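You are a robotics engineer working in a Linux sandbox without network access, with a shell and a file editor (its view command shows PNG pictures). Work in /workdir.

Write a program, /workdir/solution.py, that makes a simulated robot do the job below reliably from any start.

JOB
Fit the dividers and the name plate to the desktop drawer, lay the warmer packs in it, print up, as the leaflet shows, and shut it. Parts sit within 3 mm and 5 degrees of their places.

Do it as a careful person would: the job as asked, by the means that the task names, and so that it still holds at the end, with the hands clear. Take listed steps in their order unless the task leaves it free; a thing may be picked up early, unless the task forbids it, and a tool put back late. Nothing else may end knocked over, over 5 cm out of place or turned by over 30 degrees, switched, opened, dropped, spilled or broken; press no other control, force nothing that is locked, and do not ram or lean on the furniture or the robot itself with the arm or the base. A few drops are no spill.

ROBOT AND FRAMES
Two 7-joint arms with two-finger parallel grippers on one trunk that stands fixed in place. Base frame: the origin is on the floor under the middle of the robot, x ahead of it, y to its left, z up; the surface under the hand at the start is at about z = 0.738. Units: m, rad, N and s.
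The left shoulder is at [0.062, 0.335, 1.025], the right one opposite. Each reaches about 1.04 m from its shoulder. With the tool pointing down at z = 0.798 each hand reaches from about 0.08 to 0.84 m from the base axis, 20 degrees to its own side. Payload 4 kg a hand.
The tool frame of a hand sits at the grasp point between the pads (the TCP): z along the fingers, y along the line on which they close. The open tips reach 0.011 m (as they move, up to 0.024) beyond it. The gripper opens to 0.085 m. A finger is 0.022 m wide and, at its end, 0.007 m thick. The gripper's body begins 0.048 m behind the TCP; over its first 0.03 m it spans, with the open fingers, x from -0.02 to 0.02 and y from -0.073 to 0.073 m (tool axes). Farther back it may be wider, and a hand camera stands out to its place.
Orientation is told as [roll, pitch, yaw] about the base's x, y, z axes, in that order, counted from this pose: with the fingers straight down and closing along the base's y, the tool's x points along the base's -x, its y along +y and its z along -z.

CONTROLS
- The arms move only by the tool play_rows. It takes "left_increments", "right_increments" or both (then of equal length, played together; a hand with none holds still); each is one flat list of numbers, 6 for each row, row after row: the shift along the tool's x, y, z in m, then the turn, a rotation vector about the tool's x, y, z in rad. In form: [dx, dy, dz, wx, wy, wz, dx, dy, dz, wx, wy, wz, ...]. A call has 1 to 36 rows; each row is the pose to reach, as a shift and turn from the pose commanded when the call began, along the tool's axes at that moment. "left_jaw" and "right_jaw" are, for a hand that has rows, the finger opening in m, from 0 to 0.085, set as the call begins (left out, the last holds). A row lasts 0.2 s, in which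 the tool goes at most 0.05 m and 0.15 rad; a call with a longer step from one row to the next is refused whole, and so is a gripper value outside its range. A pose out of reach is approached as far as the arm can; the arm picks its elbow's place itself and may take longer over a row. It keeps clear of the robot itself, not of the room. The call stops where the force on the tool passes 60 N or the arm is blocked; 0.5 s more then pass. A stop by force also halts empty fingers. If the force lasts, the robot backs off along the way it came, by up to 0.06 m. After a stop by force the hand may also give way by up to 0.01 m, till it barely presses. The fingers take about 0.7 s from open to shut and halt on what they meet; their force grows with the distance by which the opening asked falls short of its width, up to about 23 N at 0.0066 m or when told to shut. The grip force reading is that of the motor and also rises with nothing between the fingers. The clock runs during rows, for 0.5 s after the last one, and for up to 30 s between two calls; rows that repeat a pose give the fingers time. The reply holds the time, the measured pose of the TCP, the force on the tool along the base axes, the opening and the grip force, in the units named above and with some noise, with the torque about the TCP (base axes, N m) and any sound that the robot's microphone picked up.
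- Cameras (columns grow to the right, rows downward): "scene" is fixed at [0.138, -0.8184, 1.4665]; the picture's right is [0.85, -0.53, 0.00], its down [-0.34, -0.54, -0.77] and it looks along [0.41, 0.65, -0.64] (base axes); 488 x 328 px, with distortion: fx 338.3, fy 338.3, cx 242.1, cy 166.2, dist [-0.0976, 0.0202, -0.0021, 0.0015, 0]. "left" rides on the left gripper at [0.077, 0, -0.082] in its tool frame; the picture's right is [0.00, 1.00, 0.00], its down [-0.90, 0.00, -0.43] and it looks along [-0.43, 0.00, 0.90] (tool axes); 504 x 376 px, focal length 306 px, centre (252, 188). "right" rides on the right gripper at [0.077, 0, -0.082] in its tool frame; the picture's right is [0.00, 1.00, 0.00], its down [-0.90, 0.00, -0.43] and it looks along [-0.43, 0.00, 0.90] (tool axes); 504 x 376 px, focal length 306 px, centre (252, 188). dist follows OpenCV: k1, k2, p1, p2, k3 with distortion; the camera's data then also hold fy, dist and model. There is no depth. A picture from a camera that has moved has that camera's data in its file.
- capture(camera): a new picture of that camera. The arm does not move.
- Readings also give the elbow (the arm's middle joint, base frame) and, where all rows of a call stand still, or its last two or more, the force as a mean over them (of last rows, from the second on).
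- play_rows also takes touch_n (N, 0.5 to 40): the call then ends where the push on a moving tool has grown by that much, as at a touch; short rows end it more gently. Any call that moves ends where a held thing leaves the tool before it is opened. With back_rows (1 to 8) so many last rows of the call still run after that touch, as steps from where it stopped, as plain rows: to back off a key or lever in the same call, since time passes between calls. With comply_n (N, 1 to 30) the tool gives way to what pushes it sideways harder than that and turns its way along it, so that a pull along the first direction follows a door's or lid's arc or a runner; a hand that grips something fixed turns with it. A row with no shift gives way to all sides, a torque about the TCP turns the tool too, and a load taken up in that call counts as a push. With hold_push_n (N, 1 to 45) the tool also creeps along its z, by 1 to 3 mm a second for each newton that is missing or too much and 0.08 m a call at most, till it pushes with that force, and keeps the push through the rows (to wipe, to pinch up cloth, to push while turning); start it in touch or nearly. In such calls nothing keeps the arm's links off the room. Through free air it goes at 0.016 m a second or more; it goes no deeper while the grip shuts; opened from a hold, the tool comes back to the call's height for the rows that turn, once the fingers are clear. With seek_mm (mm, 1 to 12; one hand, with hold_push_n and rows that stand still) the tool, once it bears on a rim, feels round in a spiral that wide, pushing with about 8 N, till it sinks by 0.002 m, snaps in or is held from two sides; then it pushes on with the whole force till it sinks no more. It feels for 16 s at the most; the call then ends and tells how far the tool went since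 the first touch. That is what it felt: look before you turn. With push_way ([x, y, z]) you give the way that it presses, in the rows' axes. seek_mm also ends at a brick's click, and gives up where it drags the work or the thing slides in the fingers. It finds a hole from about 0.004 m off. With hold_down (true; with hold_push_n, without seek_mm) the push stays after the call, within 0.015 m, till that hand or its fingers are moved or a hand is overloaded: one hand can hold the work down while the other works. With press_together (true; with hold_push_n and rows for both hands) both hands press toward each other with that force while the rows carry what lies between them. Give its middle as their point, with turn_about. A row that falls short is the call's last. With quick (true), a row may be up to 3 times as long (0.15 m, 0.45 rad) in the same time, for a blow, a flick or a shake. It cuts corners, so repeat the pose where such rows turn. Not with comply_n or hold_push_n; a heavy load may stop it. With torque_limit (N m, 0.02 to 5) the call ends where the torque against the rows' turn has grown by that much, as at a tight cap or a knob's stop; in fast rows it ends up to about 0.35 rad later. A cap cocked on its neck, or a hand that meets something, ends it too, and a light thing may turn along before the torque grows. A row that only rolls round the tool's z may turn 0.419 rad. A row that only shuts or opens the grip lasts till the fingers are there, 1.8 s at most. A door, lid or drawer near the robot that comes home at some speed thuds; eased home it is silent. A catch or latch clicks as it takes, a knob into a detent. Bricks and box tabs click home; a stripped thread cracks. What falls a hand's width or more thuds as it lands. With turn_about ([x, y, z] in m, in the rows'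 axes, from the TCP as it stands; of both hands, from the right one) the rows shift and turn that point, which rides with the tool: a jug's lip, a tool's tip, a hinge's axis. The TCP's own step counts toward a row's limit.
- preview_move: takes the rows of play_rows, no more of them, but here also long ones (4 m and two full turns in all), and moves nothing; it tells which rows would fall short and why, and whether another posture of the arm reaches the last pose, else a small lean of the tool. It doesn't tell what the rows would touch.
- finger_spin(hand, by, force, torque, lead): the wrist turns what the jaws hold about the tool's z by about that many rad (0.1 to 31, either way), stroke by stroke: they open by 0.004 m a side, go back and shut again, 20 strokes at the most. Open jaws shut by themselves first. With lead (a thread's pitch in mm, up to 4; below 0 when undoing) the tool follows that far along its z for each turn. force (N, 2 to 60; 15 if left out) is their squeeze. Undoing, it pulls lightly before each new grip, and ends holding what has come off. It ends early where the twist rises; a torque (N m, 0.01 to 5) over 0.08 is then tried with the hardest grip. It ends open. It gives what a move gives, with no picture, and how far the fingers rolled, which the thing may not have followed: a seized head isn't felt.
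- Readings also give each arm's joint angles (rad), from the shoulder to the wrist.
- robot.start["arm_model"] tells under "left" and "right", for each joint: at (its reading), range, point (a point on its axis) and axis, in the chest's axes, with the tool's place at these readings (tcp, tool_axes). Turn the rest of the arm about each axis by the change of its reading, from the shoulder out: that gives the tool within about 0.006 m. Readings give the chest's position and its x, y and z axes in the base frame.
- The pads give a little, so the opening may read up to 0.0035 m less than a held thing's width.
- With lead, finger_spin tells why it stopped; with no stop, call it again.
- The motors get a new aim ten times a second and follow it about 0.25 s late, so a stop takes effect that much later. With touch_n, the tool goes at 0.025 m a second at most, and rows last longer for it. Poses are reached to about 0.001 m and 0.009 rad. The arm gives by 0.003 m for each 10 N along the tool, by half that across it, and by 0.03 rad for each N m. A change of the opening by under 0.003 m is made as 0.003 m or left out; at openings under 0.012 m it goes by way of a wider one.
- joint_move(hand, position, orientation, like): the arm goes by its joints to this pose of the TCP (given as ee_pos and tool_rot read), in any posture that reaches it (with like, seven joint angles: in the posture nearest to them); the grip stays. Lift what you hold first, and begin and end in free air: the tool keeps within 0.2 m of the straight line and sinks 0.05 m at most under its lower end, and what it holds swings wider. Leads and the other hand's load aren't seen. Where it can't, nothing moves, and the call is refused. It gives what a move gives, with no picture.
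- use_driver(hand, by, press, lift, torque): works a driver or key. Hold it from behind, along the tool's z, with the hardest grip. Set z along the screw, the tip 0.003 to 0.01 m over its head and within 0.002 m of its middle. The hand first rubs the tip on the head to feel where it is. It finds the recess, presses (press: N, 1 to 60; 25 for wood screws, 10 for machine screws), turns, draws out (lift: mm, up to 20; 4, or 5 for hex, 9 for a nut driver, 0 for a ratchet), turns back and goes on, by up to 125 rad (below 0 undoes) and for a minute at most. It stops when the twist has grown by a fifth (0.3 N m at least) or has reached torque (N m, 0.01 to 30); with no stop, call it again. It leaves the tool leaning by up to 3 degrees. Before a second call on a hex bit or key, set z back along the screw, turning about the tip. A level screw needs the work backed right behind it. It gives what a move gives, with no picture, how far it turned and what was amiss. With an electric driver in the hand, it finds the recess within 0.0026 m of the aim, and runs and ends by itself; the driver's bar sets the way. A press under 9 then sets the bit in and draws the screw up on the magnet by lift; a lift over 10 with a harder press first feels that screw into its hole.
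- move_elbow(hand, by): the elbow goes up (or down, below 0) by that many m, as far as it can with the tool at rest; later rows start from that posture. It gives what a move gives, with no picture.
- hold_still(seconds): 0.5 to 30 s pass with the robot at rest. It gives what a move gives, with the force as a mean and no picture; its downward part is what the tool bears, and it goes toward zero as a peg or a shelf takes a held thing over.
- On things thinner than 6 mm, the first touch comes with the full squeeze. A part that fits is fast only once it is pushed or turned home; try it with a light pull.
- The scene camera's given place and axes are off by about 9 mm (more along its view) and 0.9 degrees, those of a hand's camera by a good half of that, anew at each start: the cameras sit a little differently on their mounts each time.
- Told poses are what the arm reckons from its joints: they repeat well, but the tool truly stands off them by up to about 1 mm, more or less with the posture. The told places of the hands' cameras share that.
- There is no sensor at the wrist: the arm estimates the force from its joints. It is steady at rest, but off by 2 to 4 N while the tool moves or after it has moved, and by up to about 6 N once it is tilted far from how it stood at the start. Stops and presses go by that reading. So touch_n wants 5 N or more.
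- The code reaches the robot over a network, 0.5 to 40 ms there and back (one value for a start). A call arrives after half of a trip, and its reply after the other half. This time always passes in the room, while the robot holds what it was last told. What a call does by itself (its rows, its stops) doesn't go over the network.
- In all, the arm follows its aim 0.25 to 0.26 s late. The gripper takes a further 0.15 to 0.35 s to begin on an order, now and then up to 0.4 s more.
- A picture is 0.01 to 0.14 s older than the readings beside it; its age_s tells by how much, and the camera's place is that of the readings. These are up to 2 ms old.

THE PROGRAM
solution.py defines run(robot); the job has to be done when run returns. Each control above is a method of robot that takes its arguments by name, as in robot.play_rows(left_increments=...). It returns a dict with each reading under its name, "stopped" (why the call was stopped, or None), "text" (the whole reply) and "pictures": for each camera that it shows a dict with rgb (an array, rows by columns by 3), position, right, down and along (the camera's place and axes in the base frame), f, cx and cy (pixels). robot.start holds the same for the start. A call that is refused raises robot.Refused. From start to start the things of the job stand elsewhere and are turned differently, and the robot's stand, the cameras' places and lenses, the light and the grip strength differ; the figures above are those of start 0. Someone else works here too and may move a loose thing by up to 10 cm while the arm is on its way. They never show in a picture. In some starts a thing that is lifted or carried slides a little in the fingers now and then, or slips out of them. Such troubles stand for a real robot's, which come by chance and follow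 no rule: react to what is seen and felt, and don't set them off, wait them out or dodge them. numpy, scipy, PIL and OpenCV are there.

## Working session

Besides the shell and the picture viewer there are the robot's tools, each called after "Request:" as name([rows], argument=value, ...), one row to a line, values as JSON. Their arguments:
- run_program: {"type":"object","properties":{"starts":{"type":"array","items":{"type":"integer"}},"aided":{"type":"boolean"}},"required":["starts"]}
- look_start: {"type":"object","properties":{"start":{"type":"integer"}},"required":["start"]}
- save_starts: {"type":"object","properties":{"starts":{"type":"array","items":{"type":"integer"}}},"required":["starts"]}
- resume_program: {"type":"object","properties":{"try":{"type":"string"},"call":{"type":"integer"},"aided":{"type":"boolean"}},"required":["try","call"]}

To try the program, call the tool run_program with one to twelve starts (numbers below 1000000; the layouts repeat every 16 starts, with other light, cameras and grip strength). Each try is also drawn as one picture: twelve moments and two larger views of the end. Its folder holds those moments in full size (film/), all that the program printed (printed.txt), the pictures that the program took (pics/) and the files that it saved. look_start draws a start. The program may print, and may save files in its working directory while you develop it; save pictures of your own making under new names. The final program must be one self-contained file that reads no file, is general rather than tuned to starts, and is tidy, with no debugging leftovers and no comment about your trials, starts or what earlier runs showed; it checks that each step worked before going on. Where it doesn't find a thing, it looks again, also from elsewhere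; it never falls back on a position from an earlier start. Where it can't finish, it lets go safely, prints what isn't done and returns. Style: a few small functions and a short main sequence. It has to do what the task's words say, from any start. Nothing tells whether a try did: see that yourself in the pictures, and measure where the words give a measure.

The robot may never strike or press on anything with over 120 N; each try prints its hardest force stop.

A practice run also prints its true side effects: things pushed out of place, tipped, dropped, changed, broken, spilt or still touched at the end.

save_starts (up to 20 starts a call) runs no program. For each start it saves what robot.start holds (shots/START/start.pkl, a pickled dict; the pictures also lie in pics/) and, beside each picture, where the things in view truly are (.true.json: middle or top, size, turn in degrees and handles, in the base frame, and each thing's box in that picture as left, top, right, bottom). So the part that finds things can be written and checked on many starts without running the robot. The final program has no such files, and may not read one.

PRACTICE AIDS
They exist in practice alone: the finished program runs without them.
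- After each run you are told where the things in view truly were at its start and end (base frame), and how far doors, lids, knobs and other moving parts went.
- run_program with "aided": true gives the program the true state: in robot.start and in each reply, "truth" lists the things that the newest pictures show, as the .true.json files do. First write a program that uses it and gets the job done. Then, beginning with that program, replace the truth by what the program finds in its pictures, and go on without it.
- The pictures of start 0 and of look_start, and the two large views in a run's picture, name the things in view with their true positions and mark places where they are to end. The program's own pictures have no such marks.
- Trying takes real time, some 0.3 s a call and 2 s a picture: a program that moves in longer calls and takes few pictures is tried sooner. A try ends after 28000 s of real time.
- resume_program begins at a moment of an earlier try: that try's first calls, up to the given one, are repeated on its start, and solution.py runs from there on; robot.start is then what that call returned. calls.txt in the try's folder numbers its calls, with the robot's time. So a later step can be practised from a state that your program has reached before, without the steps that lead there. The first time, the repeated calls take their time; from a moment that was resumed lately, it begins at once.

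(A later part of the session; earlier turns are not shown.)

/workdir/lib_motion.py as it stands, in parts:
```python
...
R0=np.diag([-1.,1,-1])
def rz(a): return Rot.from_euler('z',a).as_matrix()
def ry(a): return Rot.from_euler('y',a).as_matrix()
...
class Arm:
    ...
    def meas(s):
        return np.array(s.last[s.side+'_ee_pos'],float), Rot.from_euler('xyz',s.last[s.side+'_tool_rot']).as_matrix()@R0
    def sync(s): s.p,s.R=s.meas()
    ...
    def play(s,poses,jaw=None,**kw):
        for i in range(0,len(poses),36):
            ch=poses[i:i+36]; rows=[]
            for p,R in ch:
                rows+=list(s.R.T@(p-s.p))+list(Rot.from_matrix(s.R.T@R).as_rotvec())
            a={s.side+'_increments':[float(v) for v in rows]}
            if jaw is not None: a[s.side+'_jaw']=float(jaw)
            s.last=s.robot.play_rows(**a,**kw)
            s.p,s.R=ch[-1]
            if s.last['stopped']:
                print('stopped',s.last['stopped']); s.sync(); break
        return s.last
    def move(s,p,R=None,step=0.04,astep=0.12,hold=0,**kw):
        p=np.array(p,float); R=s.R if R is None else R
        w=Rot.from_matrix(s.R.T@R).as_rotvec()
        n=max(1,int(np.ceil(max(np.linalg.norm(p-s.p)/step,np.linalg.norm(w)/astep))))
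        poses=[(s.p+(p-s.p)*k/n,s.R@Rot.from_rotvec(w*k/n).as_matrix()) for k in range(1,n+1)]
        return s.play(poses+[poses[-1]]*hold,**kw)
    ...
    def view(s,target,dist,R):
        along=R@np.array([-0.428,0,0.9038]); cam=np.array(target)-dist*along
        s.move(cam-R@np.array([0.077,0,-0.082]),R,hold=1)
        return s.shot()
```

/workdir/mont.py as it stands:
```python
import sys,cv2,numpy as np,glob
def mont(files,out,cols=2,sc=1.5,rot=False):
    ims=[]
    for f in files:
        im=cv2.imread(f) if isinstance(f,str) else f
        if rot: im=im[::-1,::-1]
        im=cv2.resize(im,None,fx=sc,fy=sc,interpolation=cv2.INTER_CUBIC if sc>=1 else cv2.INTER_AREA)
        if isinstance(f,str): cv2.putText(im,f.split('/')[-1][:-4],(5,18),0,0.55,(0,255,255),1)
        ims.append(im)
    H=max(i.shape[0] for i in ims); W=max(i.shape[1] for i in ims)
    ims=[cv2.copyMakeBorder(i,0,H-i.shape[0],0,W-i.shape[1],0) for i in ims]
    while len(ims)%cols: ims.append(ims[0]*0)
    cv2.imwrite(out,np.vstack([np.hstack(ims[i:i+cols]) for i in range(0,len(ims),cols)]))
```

View /workdir/runs/003_start7/film.png

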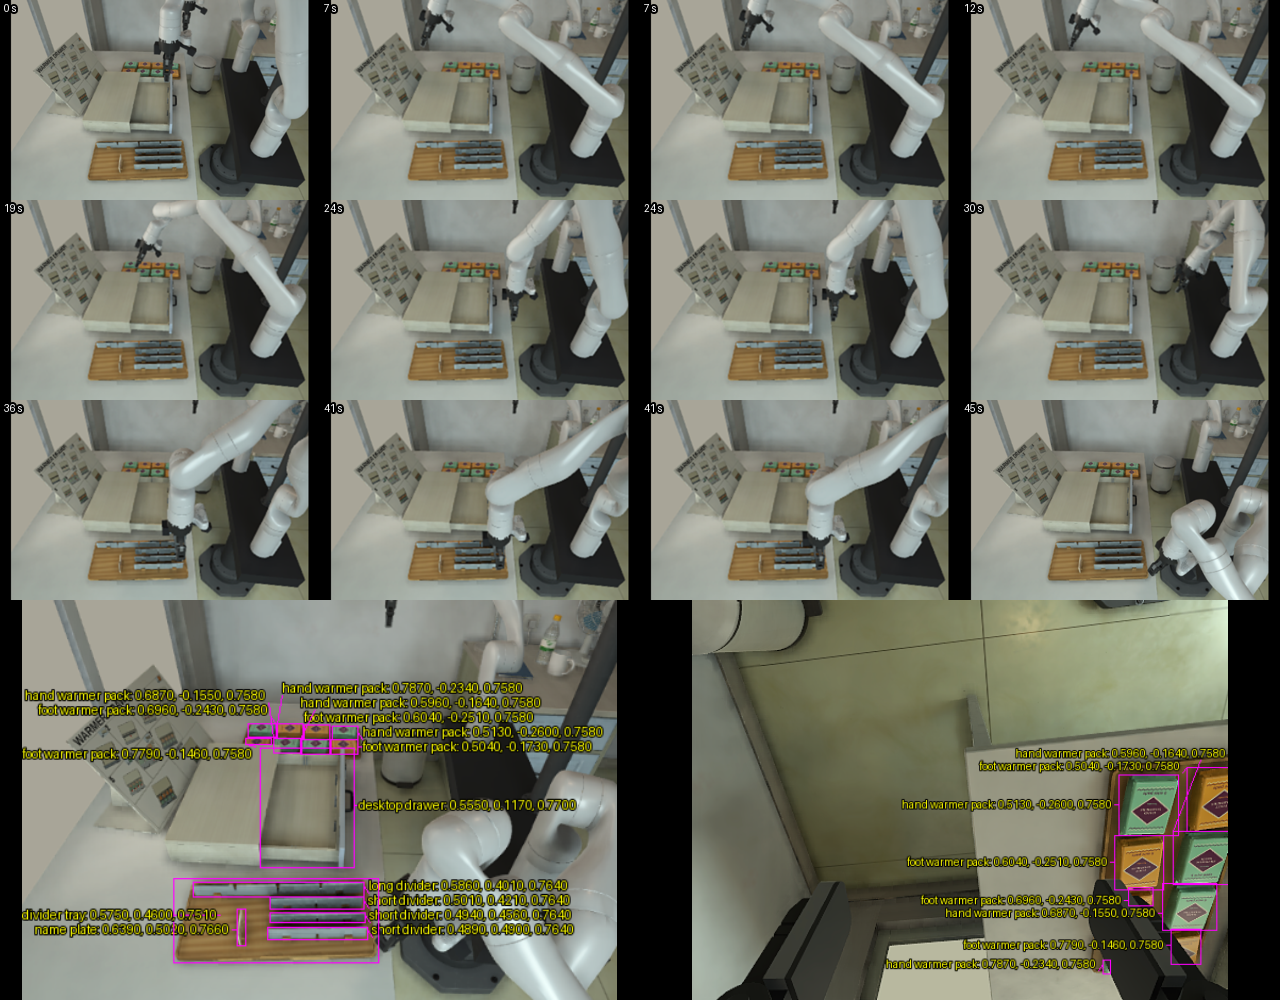

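```bash
cd /workdir && cat > tru.py <<'EOF'
import json,pickle,numpy as np,glob
def things(s):
    out={}
    for f in glob.glob(f'/workdir/shots/{s}/pics/*.true.json'):
        for t in json.load(open(f))['things']: out[(t['name'],tuple(t['centre']))]=t
    return list(out.values())
def start(s): return pickle.load(open(f'/workdir/shots/{s}/start.pkl','rb'))
ALL=sorted(int(f.split('/')[-1]) for f in glob.glob('/workdir/shots/*'))
EOF
python3 -c "
from tru import *
for s in ALL:
    T=things(s); p=start(s)
    d=[t for t in T if t['name']=='desktop drawer'][0]
    off=[(t['name'][:4],t['centre'],t['yaw'],t['tilt']) for t in T if 'pack' in t['name'] and (abs(t['centre'][2]-d['centre'][2]+0.012)>0.0015 or t['tilt'])]
    print(s,d['centre'],d['now'],np.round(p['left_joint angles'],1)[[0,2,6]],np.round(p['right_joint angles'],1)[[0,2,6]],p['pictures']['left']['f'],p['pictures']['right']['f'],'dist' in p['pictures']['left'],off)
"
python3 - <<'EOF'
import re
s=open('/workdir/lib_motion.py').read()
s=s.replace("""                print('stopped',s.last['stopped']); s.sync(); break
""","""                print('stopped',s.last['stopped']); s.sync(); break
            p,R=s.meas(); e=np.linalg.norm(p-s.p); ea=np.linalg.norm(Rot.from_matrix(R.T@s.R).as_rotvec())
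            print('err',np.round((p-s.p)*1000,1),round(ea,4),s.last[s.side+'_joint angles'],s.last[s.side+'_ft_force'])
            if e>0.004 or ea>0.02: print(s.last['text']); s.sync(); break
""")
open('/workdir/lib_motion.py','w').write(s)
EOF
cat > ex1.py <<'EOF'
def run(robot):
    T={t['name']:t for t in robot.start['truth']}
    L=Arm(robot,'left'); Rr=Arm(robot,'right')
    d=T['desktop drawer']; a=np.arctan2(-d['axis'][1],-d['axis'][0]); c=np.array(d['centre']); D=rz(a)
    shots=[]
    Rr.move([0.45,-0.45,1.06])
    shots.append(L.view(c+D@np.array([0.0,0,0.0]),0.36,D@R0))
    for dy in (-0.12,0,0.12):
        shots.append(L.view(c+D@np.array([0.09,dy,0.0]),0.21,D@R0))
    shots.append(L.view(c+D@np.array([-0.07,-0.11,0.03]),0.15,D@R0))
    shots.append(L.view(c+D@np.array([-0.07,-0.11,0.02]),0.15,D@ry(-0.6)@R0))
    L.move(L.p+[0,0,0.1],D@R0)
    shots.append(L.view(c+D@np.array([-0.07,-0.11,0.03]),0.15,D@rz(np.pi/2)@R0))
    shots.append(L.view(c+D@np.array([0.03,0.18,0.02]),0.2,D@rz(np.pi/2)@R0))
    L.move(L.p+[0,0,0.05])
    for dy in (0.12,0,-0.12):
        shots.append(L.view(c+D@np.array([-0.03,dy,0.02]),0.2,D@rz(np.pi*.999)@R0))
    shots.append(L.view(c+D@np.array([0.0,0,0.0]),0.36,D@rz(np.pi*.999)@R0))
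    n=T['name plate']; Dn=rz(np.radians(n['yaw']+90))
    L.move(np.array(n['centre'])+[0,0,0.2],Dn@rz(np.pi*.999)@R0)
    shots.append(L.view(n['centre'],0.17,Dn@rz(np.pi*.999)@ry(-0.2)@R0))
    L.move(np.array(n['centre'])+[0,0,0.15],Dn@rz(np.pi/2)@R0)
    m=T['long divider']
    shots.append(L.view(np.array(m['centre'])+Dn@[-0.08,0.04,0],0.22,Dn@rz(np.pi/2)@ry(-0.3)@R0))
    shots.append(L.view(np.array(m['centre'])+Dn@[0.08,0.03,0],0.22,Dn@rz(np.pi/2)@ry(-0.3)@R0))
    L.move(np.array(n['centre'])+[0,0,0.15],Dn@R0)
    shots.append(L.view(n['centre'],0.18,Dn@ry(-0.3)@R0))
    pickle.dump(shots,open('ex1.pkl','wb'))
EOF
cat lib_motion.py ex1.py > solution.py
```

```text
0 [0.512, -0.102, 0.766] 0.1948 [ 0.4 -0.3  2.5] [ 0.8  1.4 -2.5] 306.5 306.5 False []
1 [0.545, 0.007, 0.763] 0.1899 [ 0.2 -0.5  2.5] [-0.2 -0.7  2.6] 306.5 306.5 False []
2 [0.525, -0.009, 0.776] 0.1832 [ 0.  -0.6  2.5] [-0.8 -1.3  2.7] 306.5 306.5 False []
3 [0.5, 0.043, 0.772] 0.1779 [-0.2 -0.8  2.6] [-0.4 -1.   2.5] 306.5 306.5 False []
4 [0.486, 0.057, 0.767] 0.2 [ 0.1 -0.6  2.5] [ 0.  -0.5  2.6] 306.5 306.5 False []
5 [0.507, -0.04, 0.765] 0.1817 [ 0.4 -0.3  2.4] [-0.8 -1.4  2.5] 306.5 306.5 False []
6 [0.51, -0.002, 0.765] 0.1795 [ 0.3 -0.3  2.5] [-0.4 -0.9  2.6] 306.5 306.5 False []
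7 [0.555, 0.117, 0.77] 0.1763 [-0.2 -0.6  2.7] [ 0.1 -0.6  2.4] 306.5 306.5 False []
8 [0.543, 0.153, 0.758] 0.1805 [-0.7 -1.3  2.5] [ 0.4 -0.3  2.5] 306.5 306.5 False []
9 [0.522, 0.02, 0.76] 0.1908 [ 0.2 -0.5  2.4] [-0.4 -1.   2.5] 306.5 306.5 False [('foot', [0.789, -0.298, 0.742], 167.0, 0), ('hand', [0.794, -0.436, 0.742], 6.0, 0)]
10 [0.487, 0.001, 0.769] 0.1928 [-0.  -0.7  2.5] [-0.9 -1.4  2.7] 306.5 306.5 False []
11 [0.507, 0.062, 0.771] 0.1783 [-0.  -0.7  2.5] [-0.4 -1.1  2.4] 306.5 306.5 False [('hand', [0.752, -0.356, 0.756], -139.0, 4)]
12 [0.529, 0.043, 0.775] 0.1858 [-0.2 -0.8  2.6] [-0.3 -1.   2.4] 306.5 306.5 False []
13 [0.524, 0.01, 0.768] 0.1849 [ 0.  -0.6  2.5] [-0.6 -1.3  2.5] 306.5 306.5 False []
14 [0.502, 0.001, 0.763] 0.1957 [ 0.  -0.6  2.5] [ 0.6  1.2 -2.6] 306.5 306.5 False []
15 [0.563, 0.05, 0.771] 0.1889 [-0.2 -0.7  2.6] [-0.5 -1.1  2.5] 306.5 306.5 False []
16 [0.523, -0.104, 0.777] 0.184 [ 0.6 -0.2  2.3] [ 0.5  1.1 -2.5] 306.5 306.5 False []
17 [0.546, 0.007, 0.762] 0.1883 [ 0.1 -0.7  2.5] [-0.7 -1.5  2.4] 306.5 306.5 False []
18 [0.523, -0.009, 0.771] 0.1855 [-0.2 -0.8  2.5] [-0.8 -1.5  2.4] 306.5 306.5 False []
19 [0.478, 0.041, 0.777] 0.2 [-0.1 -0.6  2.6] [-0.5 -0.9  2.7] 306.5 306.5 False []
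20 [0.508, 0.063, 0.776] 0.1767 [-0.3 -0.7  2.7] [-0.6 -1.2  2.5] 306.5 306.5 False []
21 [0.5, -0.04, 0.76] 0.1882 [ 0.3 -0.5  2.5] [-0.9 -1.5  2.6] 306.5 306.5 False []
22 [0.504, -0.002, 0.765] 0.1851 [ 0.2 -0.5  2.5] [-0.5 -1.2  2.4] 306.5 306.5 False []
23 [0.536, 0.115, 0.761] 0.1949 [-0.6 -1.4  2.5] [ 0.2 -0.5  2.5] 306.5 306.5 False []
24 [0.53, 0.15, 0.771] 0.1943 [-0.3 -0.5  2.9] [ 0.  -0.7  2.5] 306.5 306.5 False []
25 [0.521, 0.02, 0.771] 0.1916 [ 0.1 -0.5  2.5] [-0.6 -1.2  2.5] 306.5 306.5 False [('foot', [0.789, -0.298, 0.754], 167.0, 0), ('hand', [0.794, -0.436, 0.754], 6.0, 0)]
26 [0.486, 0.001, 0.764] 0.1934 [ 0.3 -0.4  2.5] [-0.6 -1.2  2.5] 306.5 306.5 False []
27 [0.503, 0.062, 0.763] 0.182 [ 0.  -0.6  2.5] [-0.4 -0.9  2.6] 306.5 306.5 False [('hand', [0.752, -0.356, 0.748], -139.0, 4)]
28 [0.524, 0.043, 0.774] 0.1913 [-0.2 -0.6  2.7] [-0.3 -0.7  2.7] 306.5 306.5 False []
29 [0.53, 0.01, 0.773] 0.1791 [-0.1 -0.7  2.5] [-0.1 -0.7  2.6] 306.5 306.5 False []
30 [0.508, 0.002, 0.767] 0.1888 [-0.2 -0.8  2.6] [-0.6 -1.3  2.4] 306.5 306.5 False []
31 [0.574, 0.047, 0.762] 0.1782 [ 0.2 -0.5  2.5] [-0.7 -1.3  2.4] 306.5 306.5 False []
41 [0.525, 0.019, 0.764] 0.1878 [-0.  -0.6  2.6] [-0.8 -1.3  2.6] 306.5 306.5 False [('foot', [0.789, -0.298, 0.746], 167.0, 0), ('hand', [0.794, -0.436, 0.746], 6.0, 0)]
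43 [0.508, 0.061, 0.768] 0.1768 [-0.3 -0.8  2.6] [-0.6 -1.3  2.5] 306.5 306.5 False [('hand', [0.752, -0.356, 0.753], -139.0, 4)]
1000 [0.54, 0.152, 0.769] 0.1836 [-0.4 -0.7  2.8] [ 0.3 -0.3  2.5] 306.5 306.5 False []
777777 [0.556, 0.006, 0.772] 0.178 [ 0.2 -0.5  2.5] [-0.4 -1.   2.5] 306.5 306.5 False []
```

Request:
run_program(starts=[4], aided=true)

```text
start 4: the program ran to its end; ended at 45 s after 38 calls; force stops 0; side effects: none; picture: runs/005_start4/film.png
truly, at the start (base frame, m): long divider middle [0.541, 0.336, 0.761], turned 17.0 degrees; short divider middle [0.454, 0.347, 0.761], turned 17.0 degrees; short divider middle [0.444, 0.38, 0.761], turned 17.0 degrees; short divider middle [0.434, 0.414, 0.761], turned 17.0 degrees; name plate middle [0.583, 0.442, 0.763], turned -73.0 degrees; foot warmer pack middle [0.508, -0.24, 0.755], turned -71.0 degrees; foot warmer pack middle [0.62, -0.299, 0.755], turned -72.0 degrees; foot warmer pack middle [0.709, -0.274, 0.755], turned 109.0 degrees; foot warmer pack middle [0.773, -0.165, 0.755], turned -70.0 degrees; hand warmer pack middle [0.532, -0.324, 0.755], turned -78.0 degrees; hand warmer pack middle [0.596, -0.215, 0.755], turned 104.0 degrees; hand warmer pack middle [0.685, -0.19, 0.755], turned -77.0 degrees; hand warmer pack middle [0.797, -0.249, 0.755], turned -76.0 degrees; desktop drawer middle [0.486, 0.057, 0.767], slid to 0.2 (shut 0.0, open 0.2); desktop drawer unit middle [0.719, 0.117, 0.775], turned -76.0 degrees; divider tray middle [0.524, 0.393, 0.748], turned -73.0 degrees
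truly, at the end (base frame, m): long divider middle [0.541, 0.336, 0.761], turned 17.0 degrees; short divider middle [0.454, 0.347, 0.761], turned 17.0 degrees; short divider middle [0.444, 0.38, 0.761], turned 17.0 degrees; short divider middle [0.434, 0.414, 0.761], turned 17.0 degrees; name plate middle [0.583, 0.442, 0.763], turned -73.0 degrees; foot warmer pack middle [0.508, -0.24, 0.755], turned -71.0 degrees; foot warmer pack middle [0.62, -0.299, 0.755], turned -72.0 degrees; foot warmer pack middle [0.709, -0.274, 0.755], turned 109.0 degrees; hand warmer pack middle [0.532, -0.324, 0.755], turned -78.0 degrees; hand warmer pack middle [0.596, -0.215, 0.755], turned 104.0 degrees; hand warmer pack middle [0.685, -0.19, 0.755], turned -77.0 degrees; hand warmer pack middle [0.797, -0.249, 0.755], turned -76.0 degrees; divider tray middle [0.524, 0.393, 0.748], turned -73.0 degrees; desktop drawer unit middle [0.719, 0.117, 0.775], turned -76.0 degrees; desktop drawer middle [0.486, 0.057, 0.767], slid to 0.2 (shut 0.0, open 0.2); warmer tray middle [0.653, -0.245, 0.744], turned -74.0 degrees
truly, parts that move: desktop drawer slides from 0 (shut) to 200 (open) mm: 200 at the start, 200 to 200 on the way, 200 at the end
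err [ 0.3 -0.4  0.4] 0.0045 [-1.04, 0.435, -1.107, 1.508, 0.386, 1.436, 3.063] [0.3, 1.2, 0.6]
err [-0.2 -0.2  0.3] 0.0002 [0.34, 0.438, -0.532, 1.478, 0.227, 1.286, 1.995] [0.6, 0.0, 0.3]
err [0.6 0.5 0.3] 0.0022 [0.45, 0.998, -0.433, 0.869, 0.372, 1.337, 2.105] [0.9, -0.5, -0.3]
err [-0.3  0.5 -0.2] 0.0022 [0.222, 0.798, -0.468, 1.314, 0.368, 1.114, 2.162] [0.9, -0.1, -1.5]
err [-0.2  0.2  0. ] 0.001 [-0.016, 0.658, -0.478, 1.597, 0.346, 0.972, 2.318] [1.3, -0.5, 0.4]
err [0.  0.1 0.4] 0.0022 [0.538, 0.824, -0.452, 1.344, 0.377, 1.058, 1.843] [0.8, 0.7, -1.2]
err [0.5 0.1 0.3] 0.0035 [1.15, 0.744, -0.003, 1.7, 0.888, 0.805, 1.068] [-0.4, 0.7, -2.8]
err [-0.5  0.   0.1] 0.008 [0.602, 0.679, -0.422, 1.3, 0.279, 1.216, 1.859] [1.6, 1.1, -1.1]
err [ 0.5 -0.2 -0.1] 0.0051 [0.77, 0.74, -0.028, 1.424, 0.024, 0.983, 0.515] [-0.1, 0.5, -0.1]
err [-0.3  0.5  0.6] 0.0014 [0.213, 0.461, -0.03, 1.826, 0.021, 0.857, 1.068] [0.4, 0.9, -1.2]
err [-0.2  0.2  0.6] 0.0023 [0.208, 0.387, -0.037, 1.751, 0.017, 1.004, 1.068] [0.3, 0.9, -1.2]
err [ 0.1  0.5 -0.4] 0.0035 [0.635, 0.442, 0.321, 1.885, -0.185, 0.846, -0.469] [0.5, 1.9, -0.6]
err [ 0.2 -0.2 -0.3] 0.0034 [0.784, 0.597, 0.293, 1.595, -0.199, 0.981, -0.675] [1.2, -0.1, 0.5]
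err [ 0.2 -0.2  0.3] 0.0034 [0.871, 0.798, 0.278, 1.196, -0.216, 1.178, -0.838] [0.5, -0.5, 1.0]
err [0.2 0.1 0.4] 0.0039 [0.625, 0.642, 0.326, 1.079, -0.199, 1.449, -0.583] [0.3, 0.2, -1.0]
err [-0.2  0.2 -0. ] 0.0057 [-0.003, 0.611, 0.38, 1.306, -0.23, 1.269, 0.099] [0.6, -1.3, -0.5]
err [ 0.1  0.4 -0.4] 0.0022 [-0.066, 0.911, 0.33, 1.173, -0.267, 1.302, 0.108] [0.7, 1.1, 0.1]
err [-0.2  0.2  0.1] 0.0021 [-0.237, 0.646, -0.038, 1.381, 0.024, 1.117, 1.47] [-0.3, -0.4, -0.2]
err [-0.3  0.5 -0. ] 0.0049 [0.302, 0.557, 0.065, 1.782, 0.272, 0.977, 0.853] [1.8, 0.9, 1.2]
err [0.1 0.4 0.3] 0.0035 [0.155, 0.845, 0.052, 1.19, 0.248, 1.241, 1.056] [1.4, -1.5, -1.5]
err [0.5 0.6 0.2] 0.0048 [-0.478, 0.696, -0.471, 1.374, 0.325, 1.145, 2.815] [0.4, -0.2, 0.9]
err [-0.1  0.4  0.1] 0.0037 [-0.56, 0.637, -0.543, 1.888, 0.787, 0.511, 2.339] [-0.6, 1.2, 0.3]
```

```bash
cd /workdir && python3 -c "
from mont import *
f=sorted(glob.glob('runs/005_start4/pics/*left.png'))
f=[x for x in f if '000' not in x]; print(len(f))
mont(f[:4],'my/a.png',2,1.6)
mont(f[4:8],'my/b.png',2,1.6)
mont(f[8:12],'my/c.png',2,1.6)
mont(f[12:],'my/d.png',2,1.6,True)
"
```

```text
16
```

View /workdir/my/a.png

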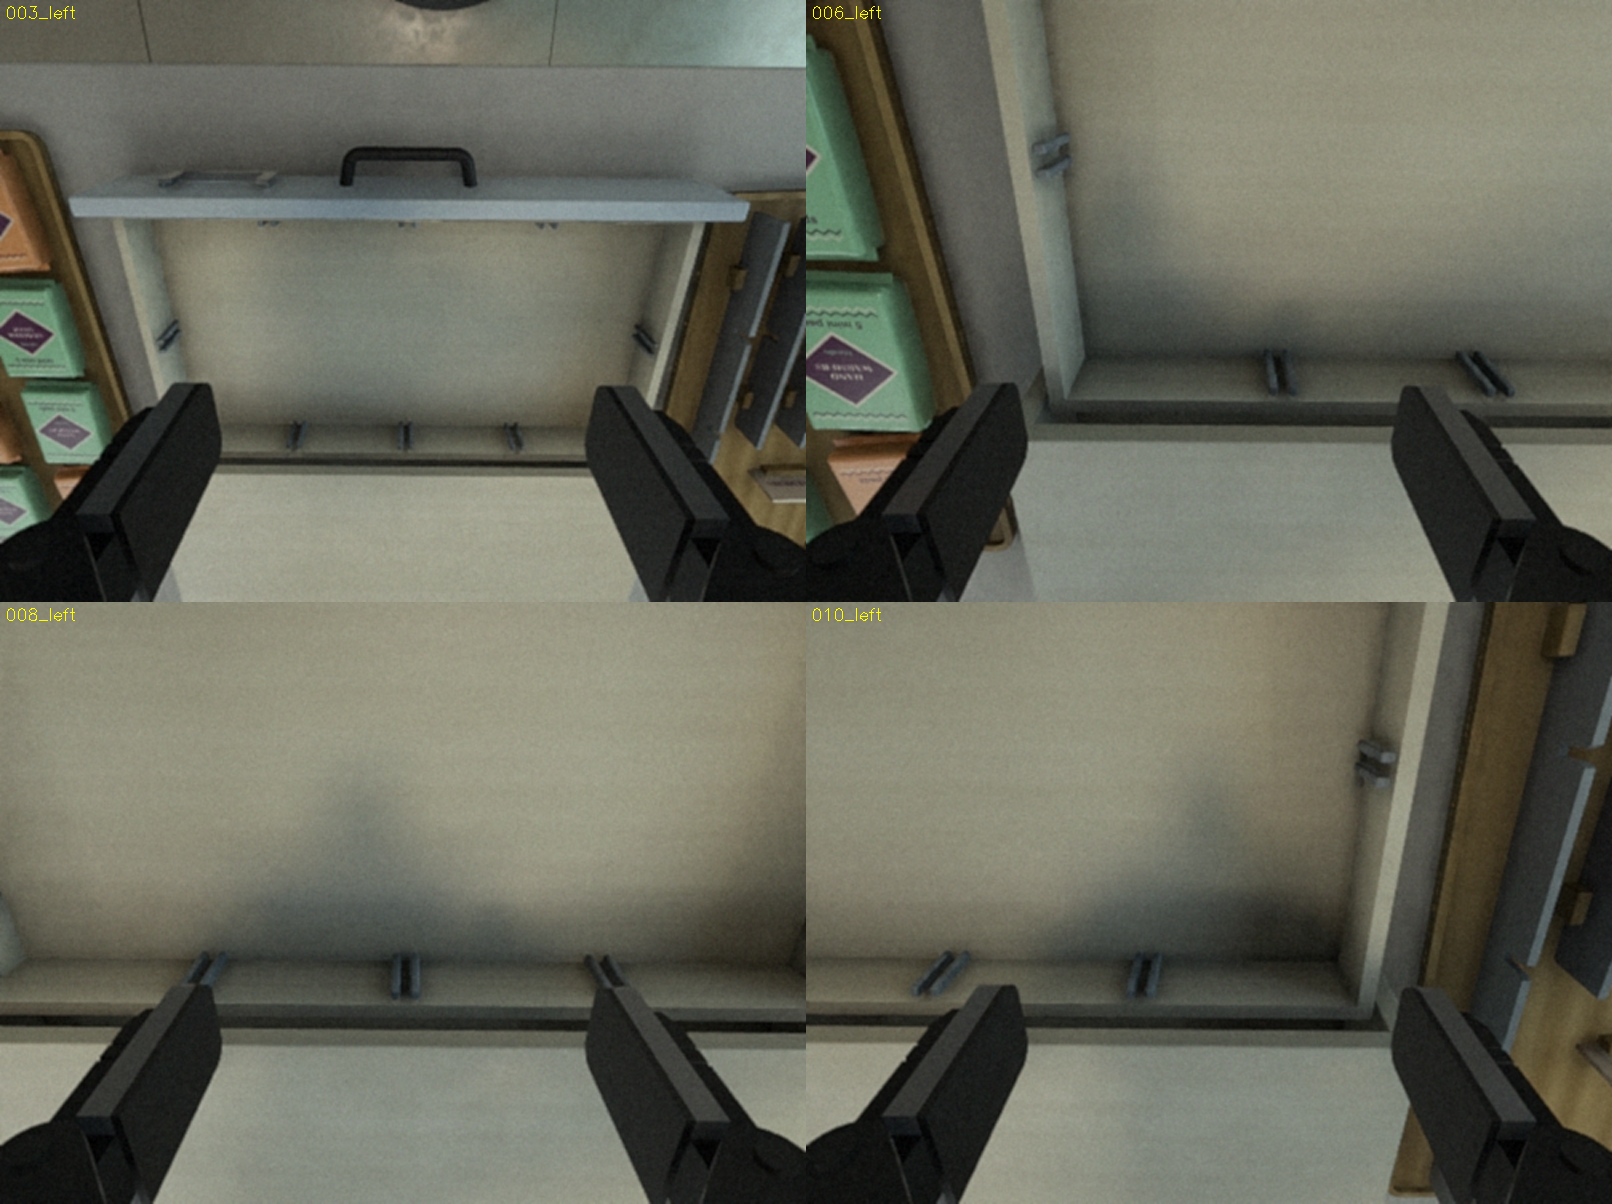

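View /workdir/my/b.png

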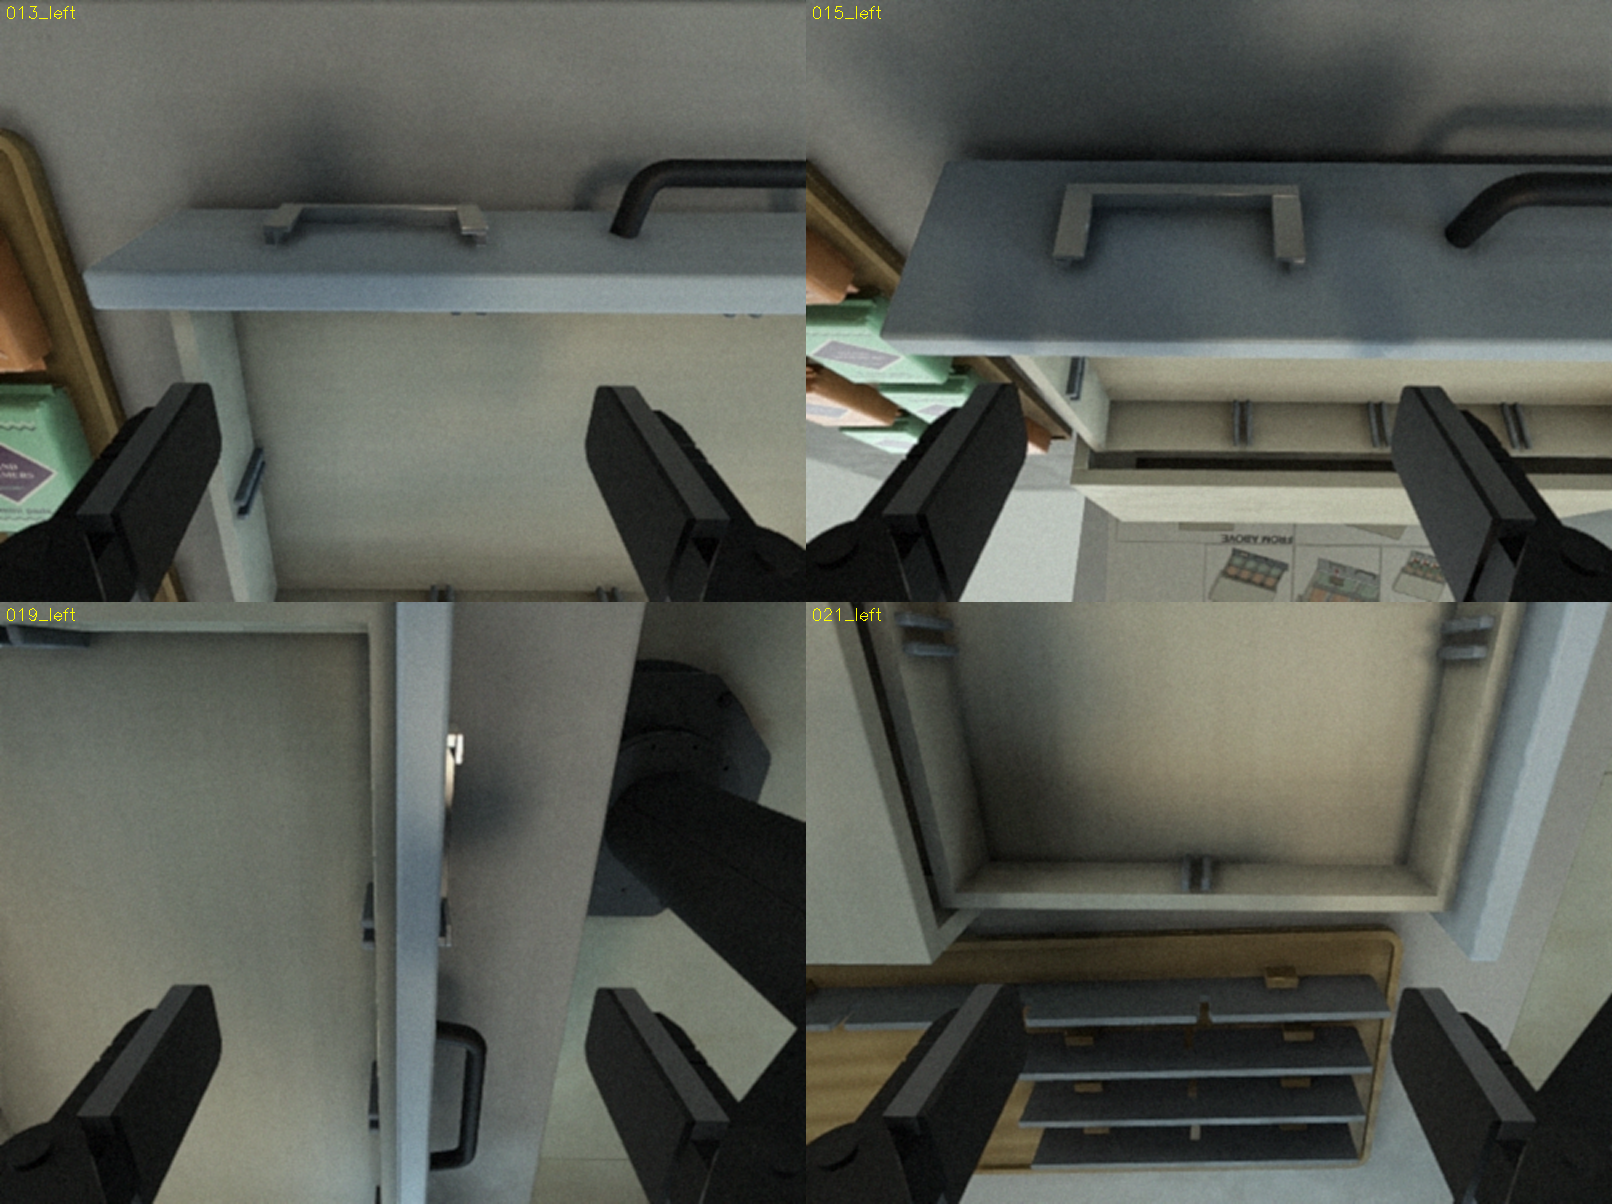

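View /workdir/my/c.png

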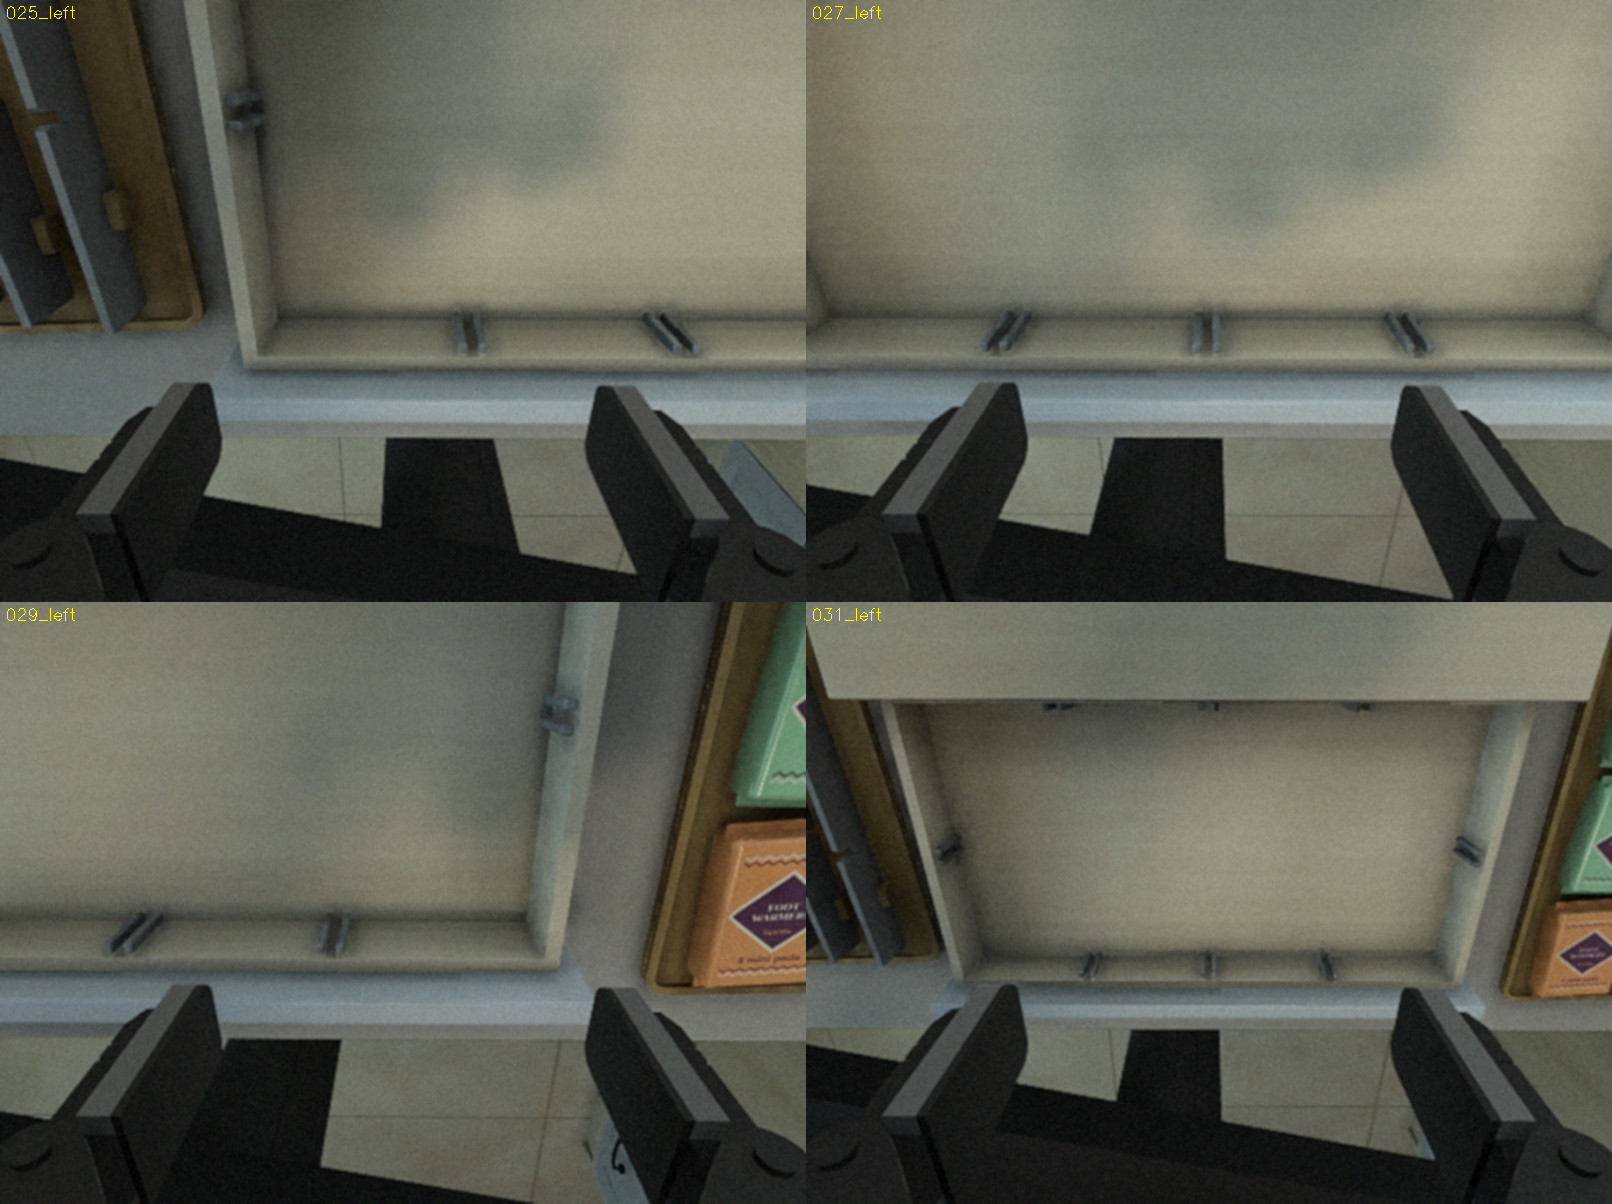

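View /workdir/my/d.png

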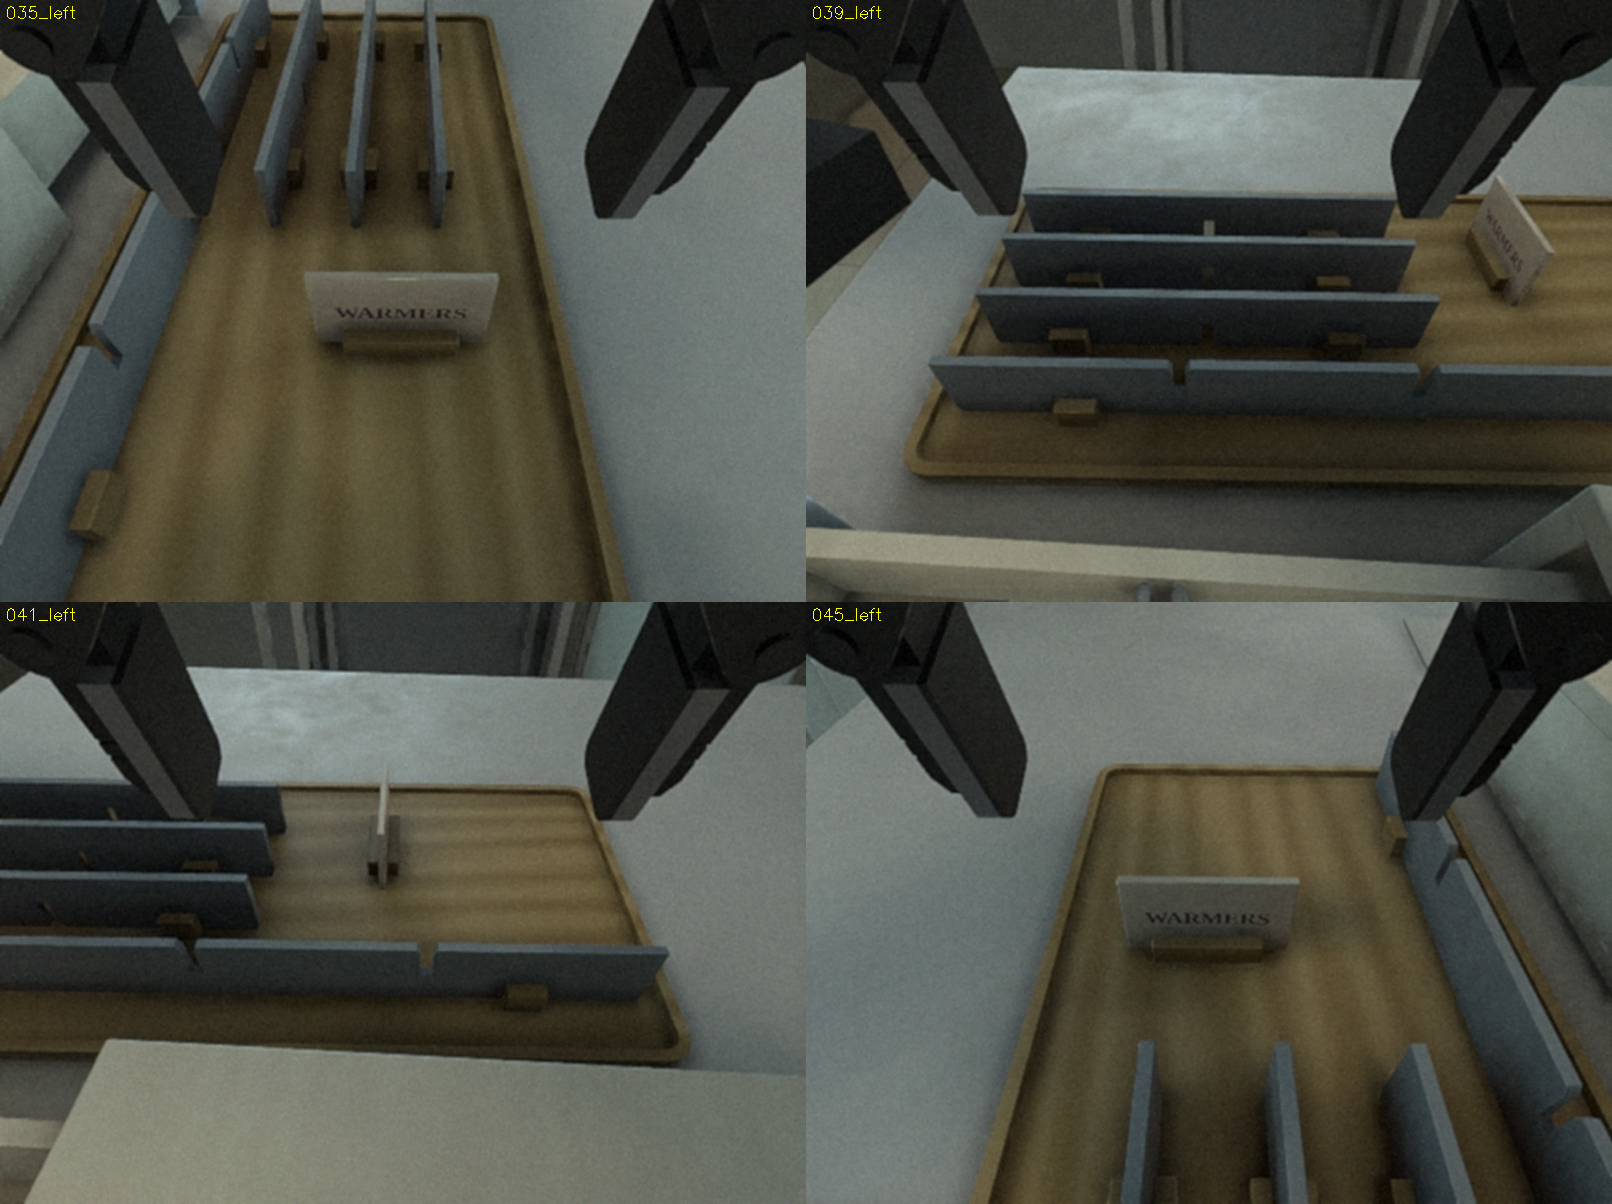

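```bash
cd /workdir && cat > man.py <<'EOF'
import pickle,numpy as np
from scipy.optimize import least_squares
from scipy.spatial.transform import Rotation as Rot
S=[s['pictures']['left'] for s in pickle.load(open('runs/005_start4/ex1.pkl','rb'))]
def uv(i,x,y):
    k=i%4; return (np.array([x-806*(k%2),y-602*(k//2)])+0.5)/1.6-0.5
P0=dict(X=.51,Y=.063,Z=.753,A=.245,hx=.095,hy=.18,t=.008,h=.035,fx=-.115,ft=.012,fh=.058,fb=-.013,fy=.2,ux=.1,uh=.058,c0=0,c1=0,c2=0,w0=0,w1=0,w2=0,
  ky=-.12,kw=.034,kx=-.122,kt=.03,kb=0.0)
obs=[(0,71,198,'fx,-fy,fh'),(0,749,202,'fx,fy,fh'),(0,76,217,'fx+ft,-fy,fh'),(0,743,221,'fx+ft,fy,fh'),
(1,1085,357,'hx,-hy,0'),(1,1065,400,'hx,-hy,h'),(3,1340,960,'hx,hy,0'),(3,1358,1005,'hx,hy,h'),(3,1372,1018,'hx+t,hy+t,h'),(1,1027,438,'ux,-.2,uh'),
(4,85,271,'fx,-fy,fh'),(4,94,309,'fx+ft,-fy,fh'),(4,182,209,'fx,-fy,fb'),(5,947,161,'fx,-fy,fb'),(5,881,337,'fx,-fy,fh'),
(7,988,861,'hx,hy,0'),(7,1408,864,'-hx,hy,0'),(7,955,893,'hx,hy,h'),(7,1437,896,'-hx,hy,h'),(7,932,963,'ux,.2,uh'),(7,1473,961,'fx+ft,fy,fh'),(7,1497,961,'fx,fy,fh'),(7,944,908,'hx+t,hy+t,h'),
(8,277,319,'-hx,hy,0'),(8,257,355,'-hx,hy,h'),(8,245,369,'-hx-t,hy+t,h'),(10,527,921,'-hx,-hy,0'),(10,546,957,'-hx,-hy,h'),(10,560,969,'-hx-t,-hy-t,h'),
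(11,828,698,'ux,.2,uh'),(11,1589,701,'ux,-.2,uh'),(6,368,631,'-hx,-hy,0'),
(5,1068,184,'kx,ky-kw,kb'),(5,1298,186,'kx,ky+kw,kb'),(5,1053,255,'kx,ky-kw,kt'),(5,1306,259,'kx,ky+kw,kt'),
(4,264,227,'kx,ky-kw,kt'),(4,488,228,'kx,ky+kw,kt'),(4,281,204,'kx,ky-kw,kb'),(4,478,205,'kx,ky+kw,kb'),(6,463,735,'kx,ky-kw,kt'),(6,451,946,'kx,ky+kw,kt')]
K=list(P0)
def res(v):
    p=dict(zip(K,v)); R=Rot.from_euler('z',p['A']).as_matrix(); o=np.array([p['X'],p['Y'],p['Z']]); r=[]
    for i,x,y,e in obs:
        s=S[i]; Rc=np.array([s['right'],s['down'],s['along']]).T; C=s['position']+Rc@[p['c0'],p['c1'],p['c2']]; Rc=Rc@Rot.from_rotvec([p['w0'],p['w1'],p['w2']]).as_matrix()
        q=Rc.T@(R@np.array(eval(e,{},p))+o-C); r+=list(q[:2]/q[2]*s['f']+[s['cx']-.5,s['cy']-.5]-uv(i,x,y))
    return r+[p[k]/0.01 for k in ('c0','c1','c2','w0','w1','w2')]
o=least_squares(res,[P0[k] for k in K],loss='soft_l1',x_scale=0.01)
print({k:round(float(v),4) for k,v in zip(K,o.x)}); print(np.round(o.fun,1))
EOF
python3 man.py
```

```text
{'X': 0.5202, 'Y': 0.0672, 'Z': 0.7598, 'A': 0.2519, 'hx': 0.0938, 'hy': 0.1794, 't': 0.0064, 'h': 0.0326, 'fx': -0.1138, 'ft': 0.0107, 'fh': 0.0499, 'fb': -0.0129, 'fy': 0.1966, 'ux': 0.098, 'uh': 0.0511, 'c0': 0.0012, 'c1': 0.0045, 'c2': 0.0045, 'w0': -0.0017, 'w1': -0.0057, 'w2': -0.0073, 'ky': -0.1197, 'kw': 0.0337, 'kx': -0.1207, 'kt': 0.0291, 'kb': 0.0034}
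[ -1.5   0.1  -0.1   0.3  -1.3  -0.5   0.1  -0.3  -0.   -0.1   0.7  -0.1
  -0.    1.4   0.4   0.5   0.1   0.3 -17.    0.4  -0.5   1.2   0.5  -0.1
  -0.3   0.8   0.3  -0.3  -0.4  -0.3   1.4   1.2  -0.6   1.1   0.7   0.1
   0.    0.3   1.    0.2  -0.8  -1.7   2.3  -1.6  -0.3  -0.2  -0.3  -0.7
   0.4  -0.2  -0.4  -0.8   0.   -0.3  -1.    0.2  -1.4   0.9   1.6  -0.2
   0.1  -1.2   0.8   0.3   0.1   0.2  -0.    0.    0.2   0.8  -0.2  -0.3
  -0.4  -0.7   0.5  -0.4   1.2   0.   -0.3   0.1  -0.2  -0.6  -0.1  -0.
   0.1   0.4   0.5  -0.2  -0.6  -0.7]
```

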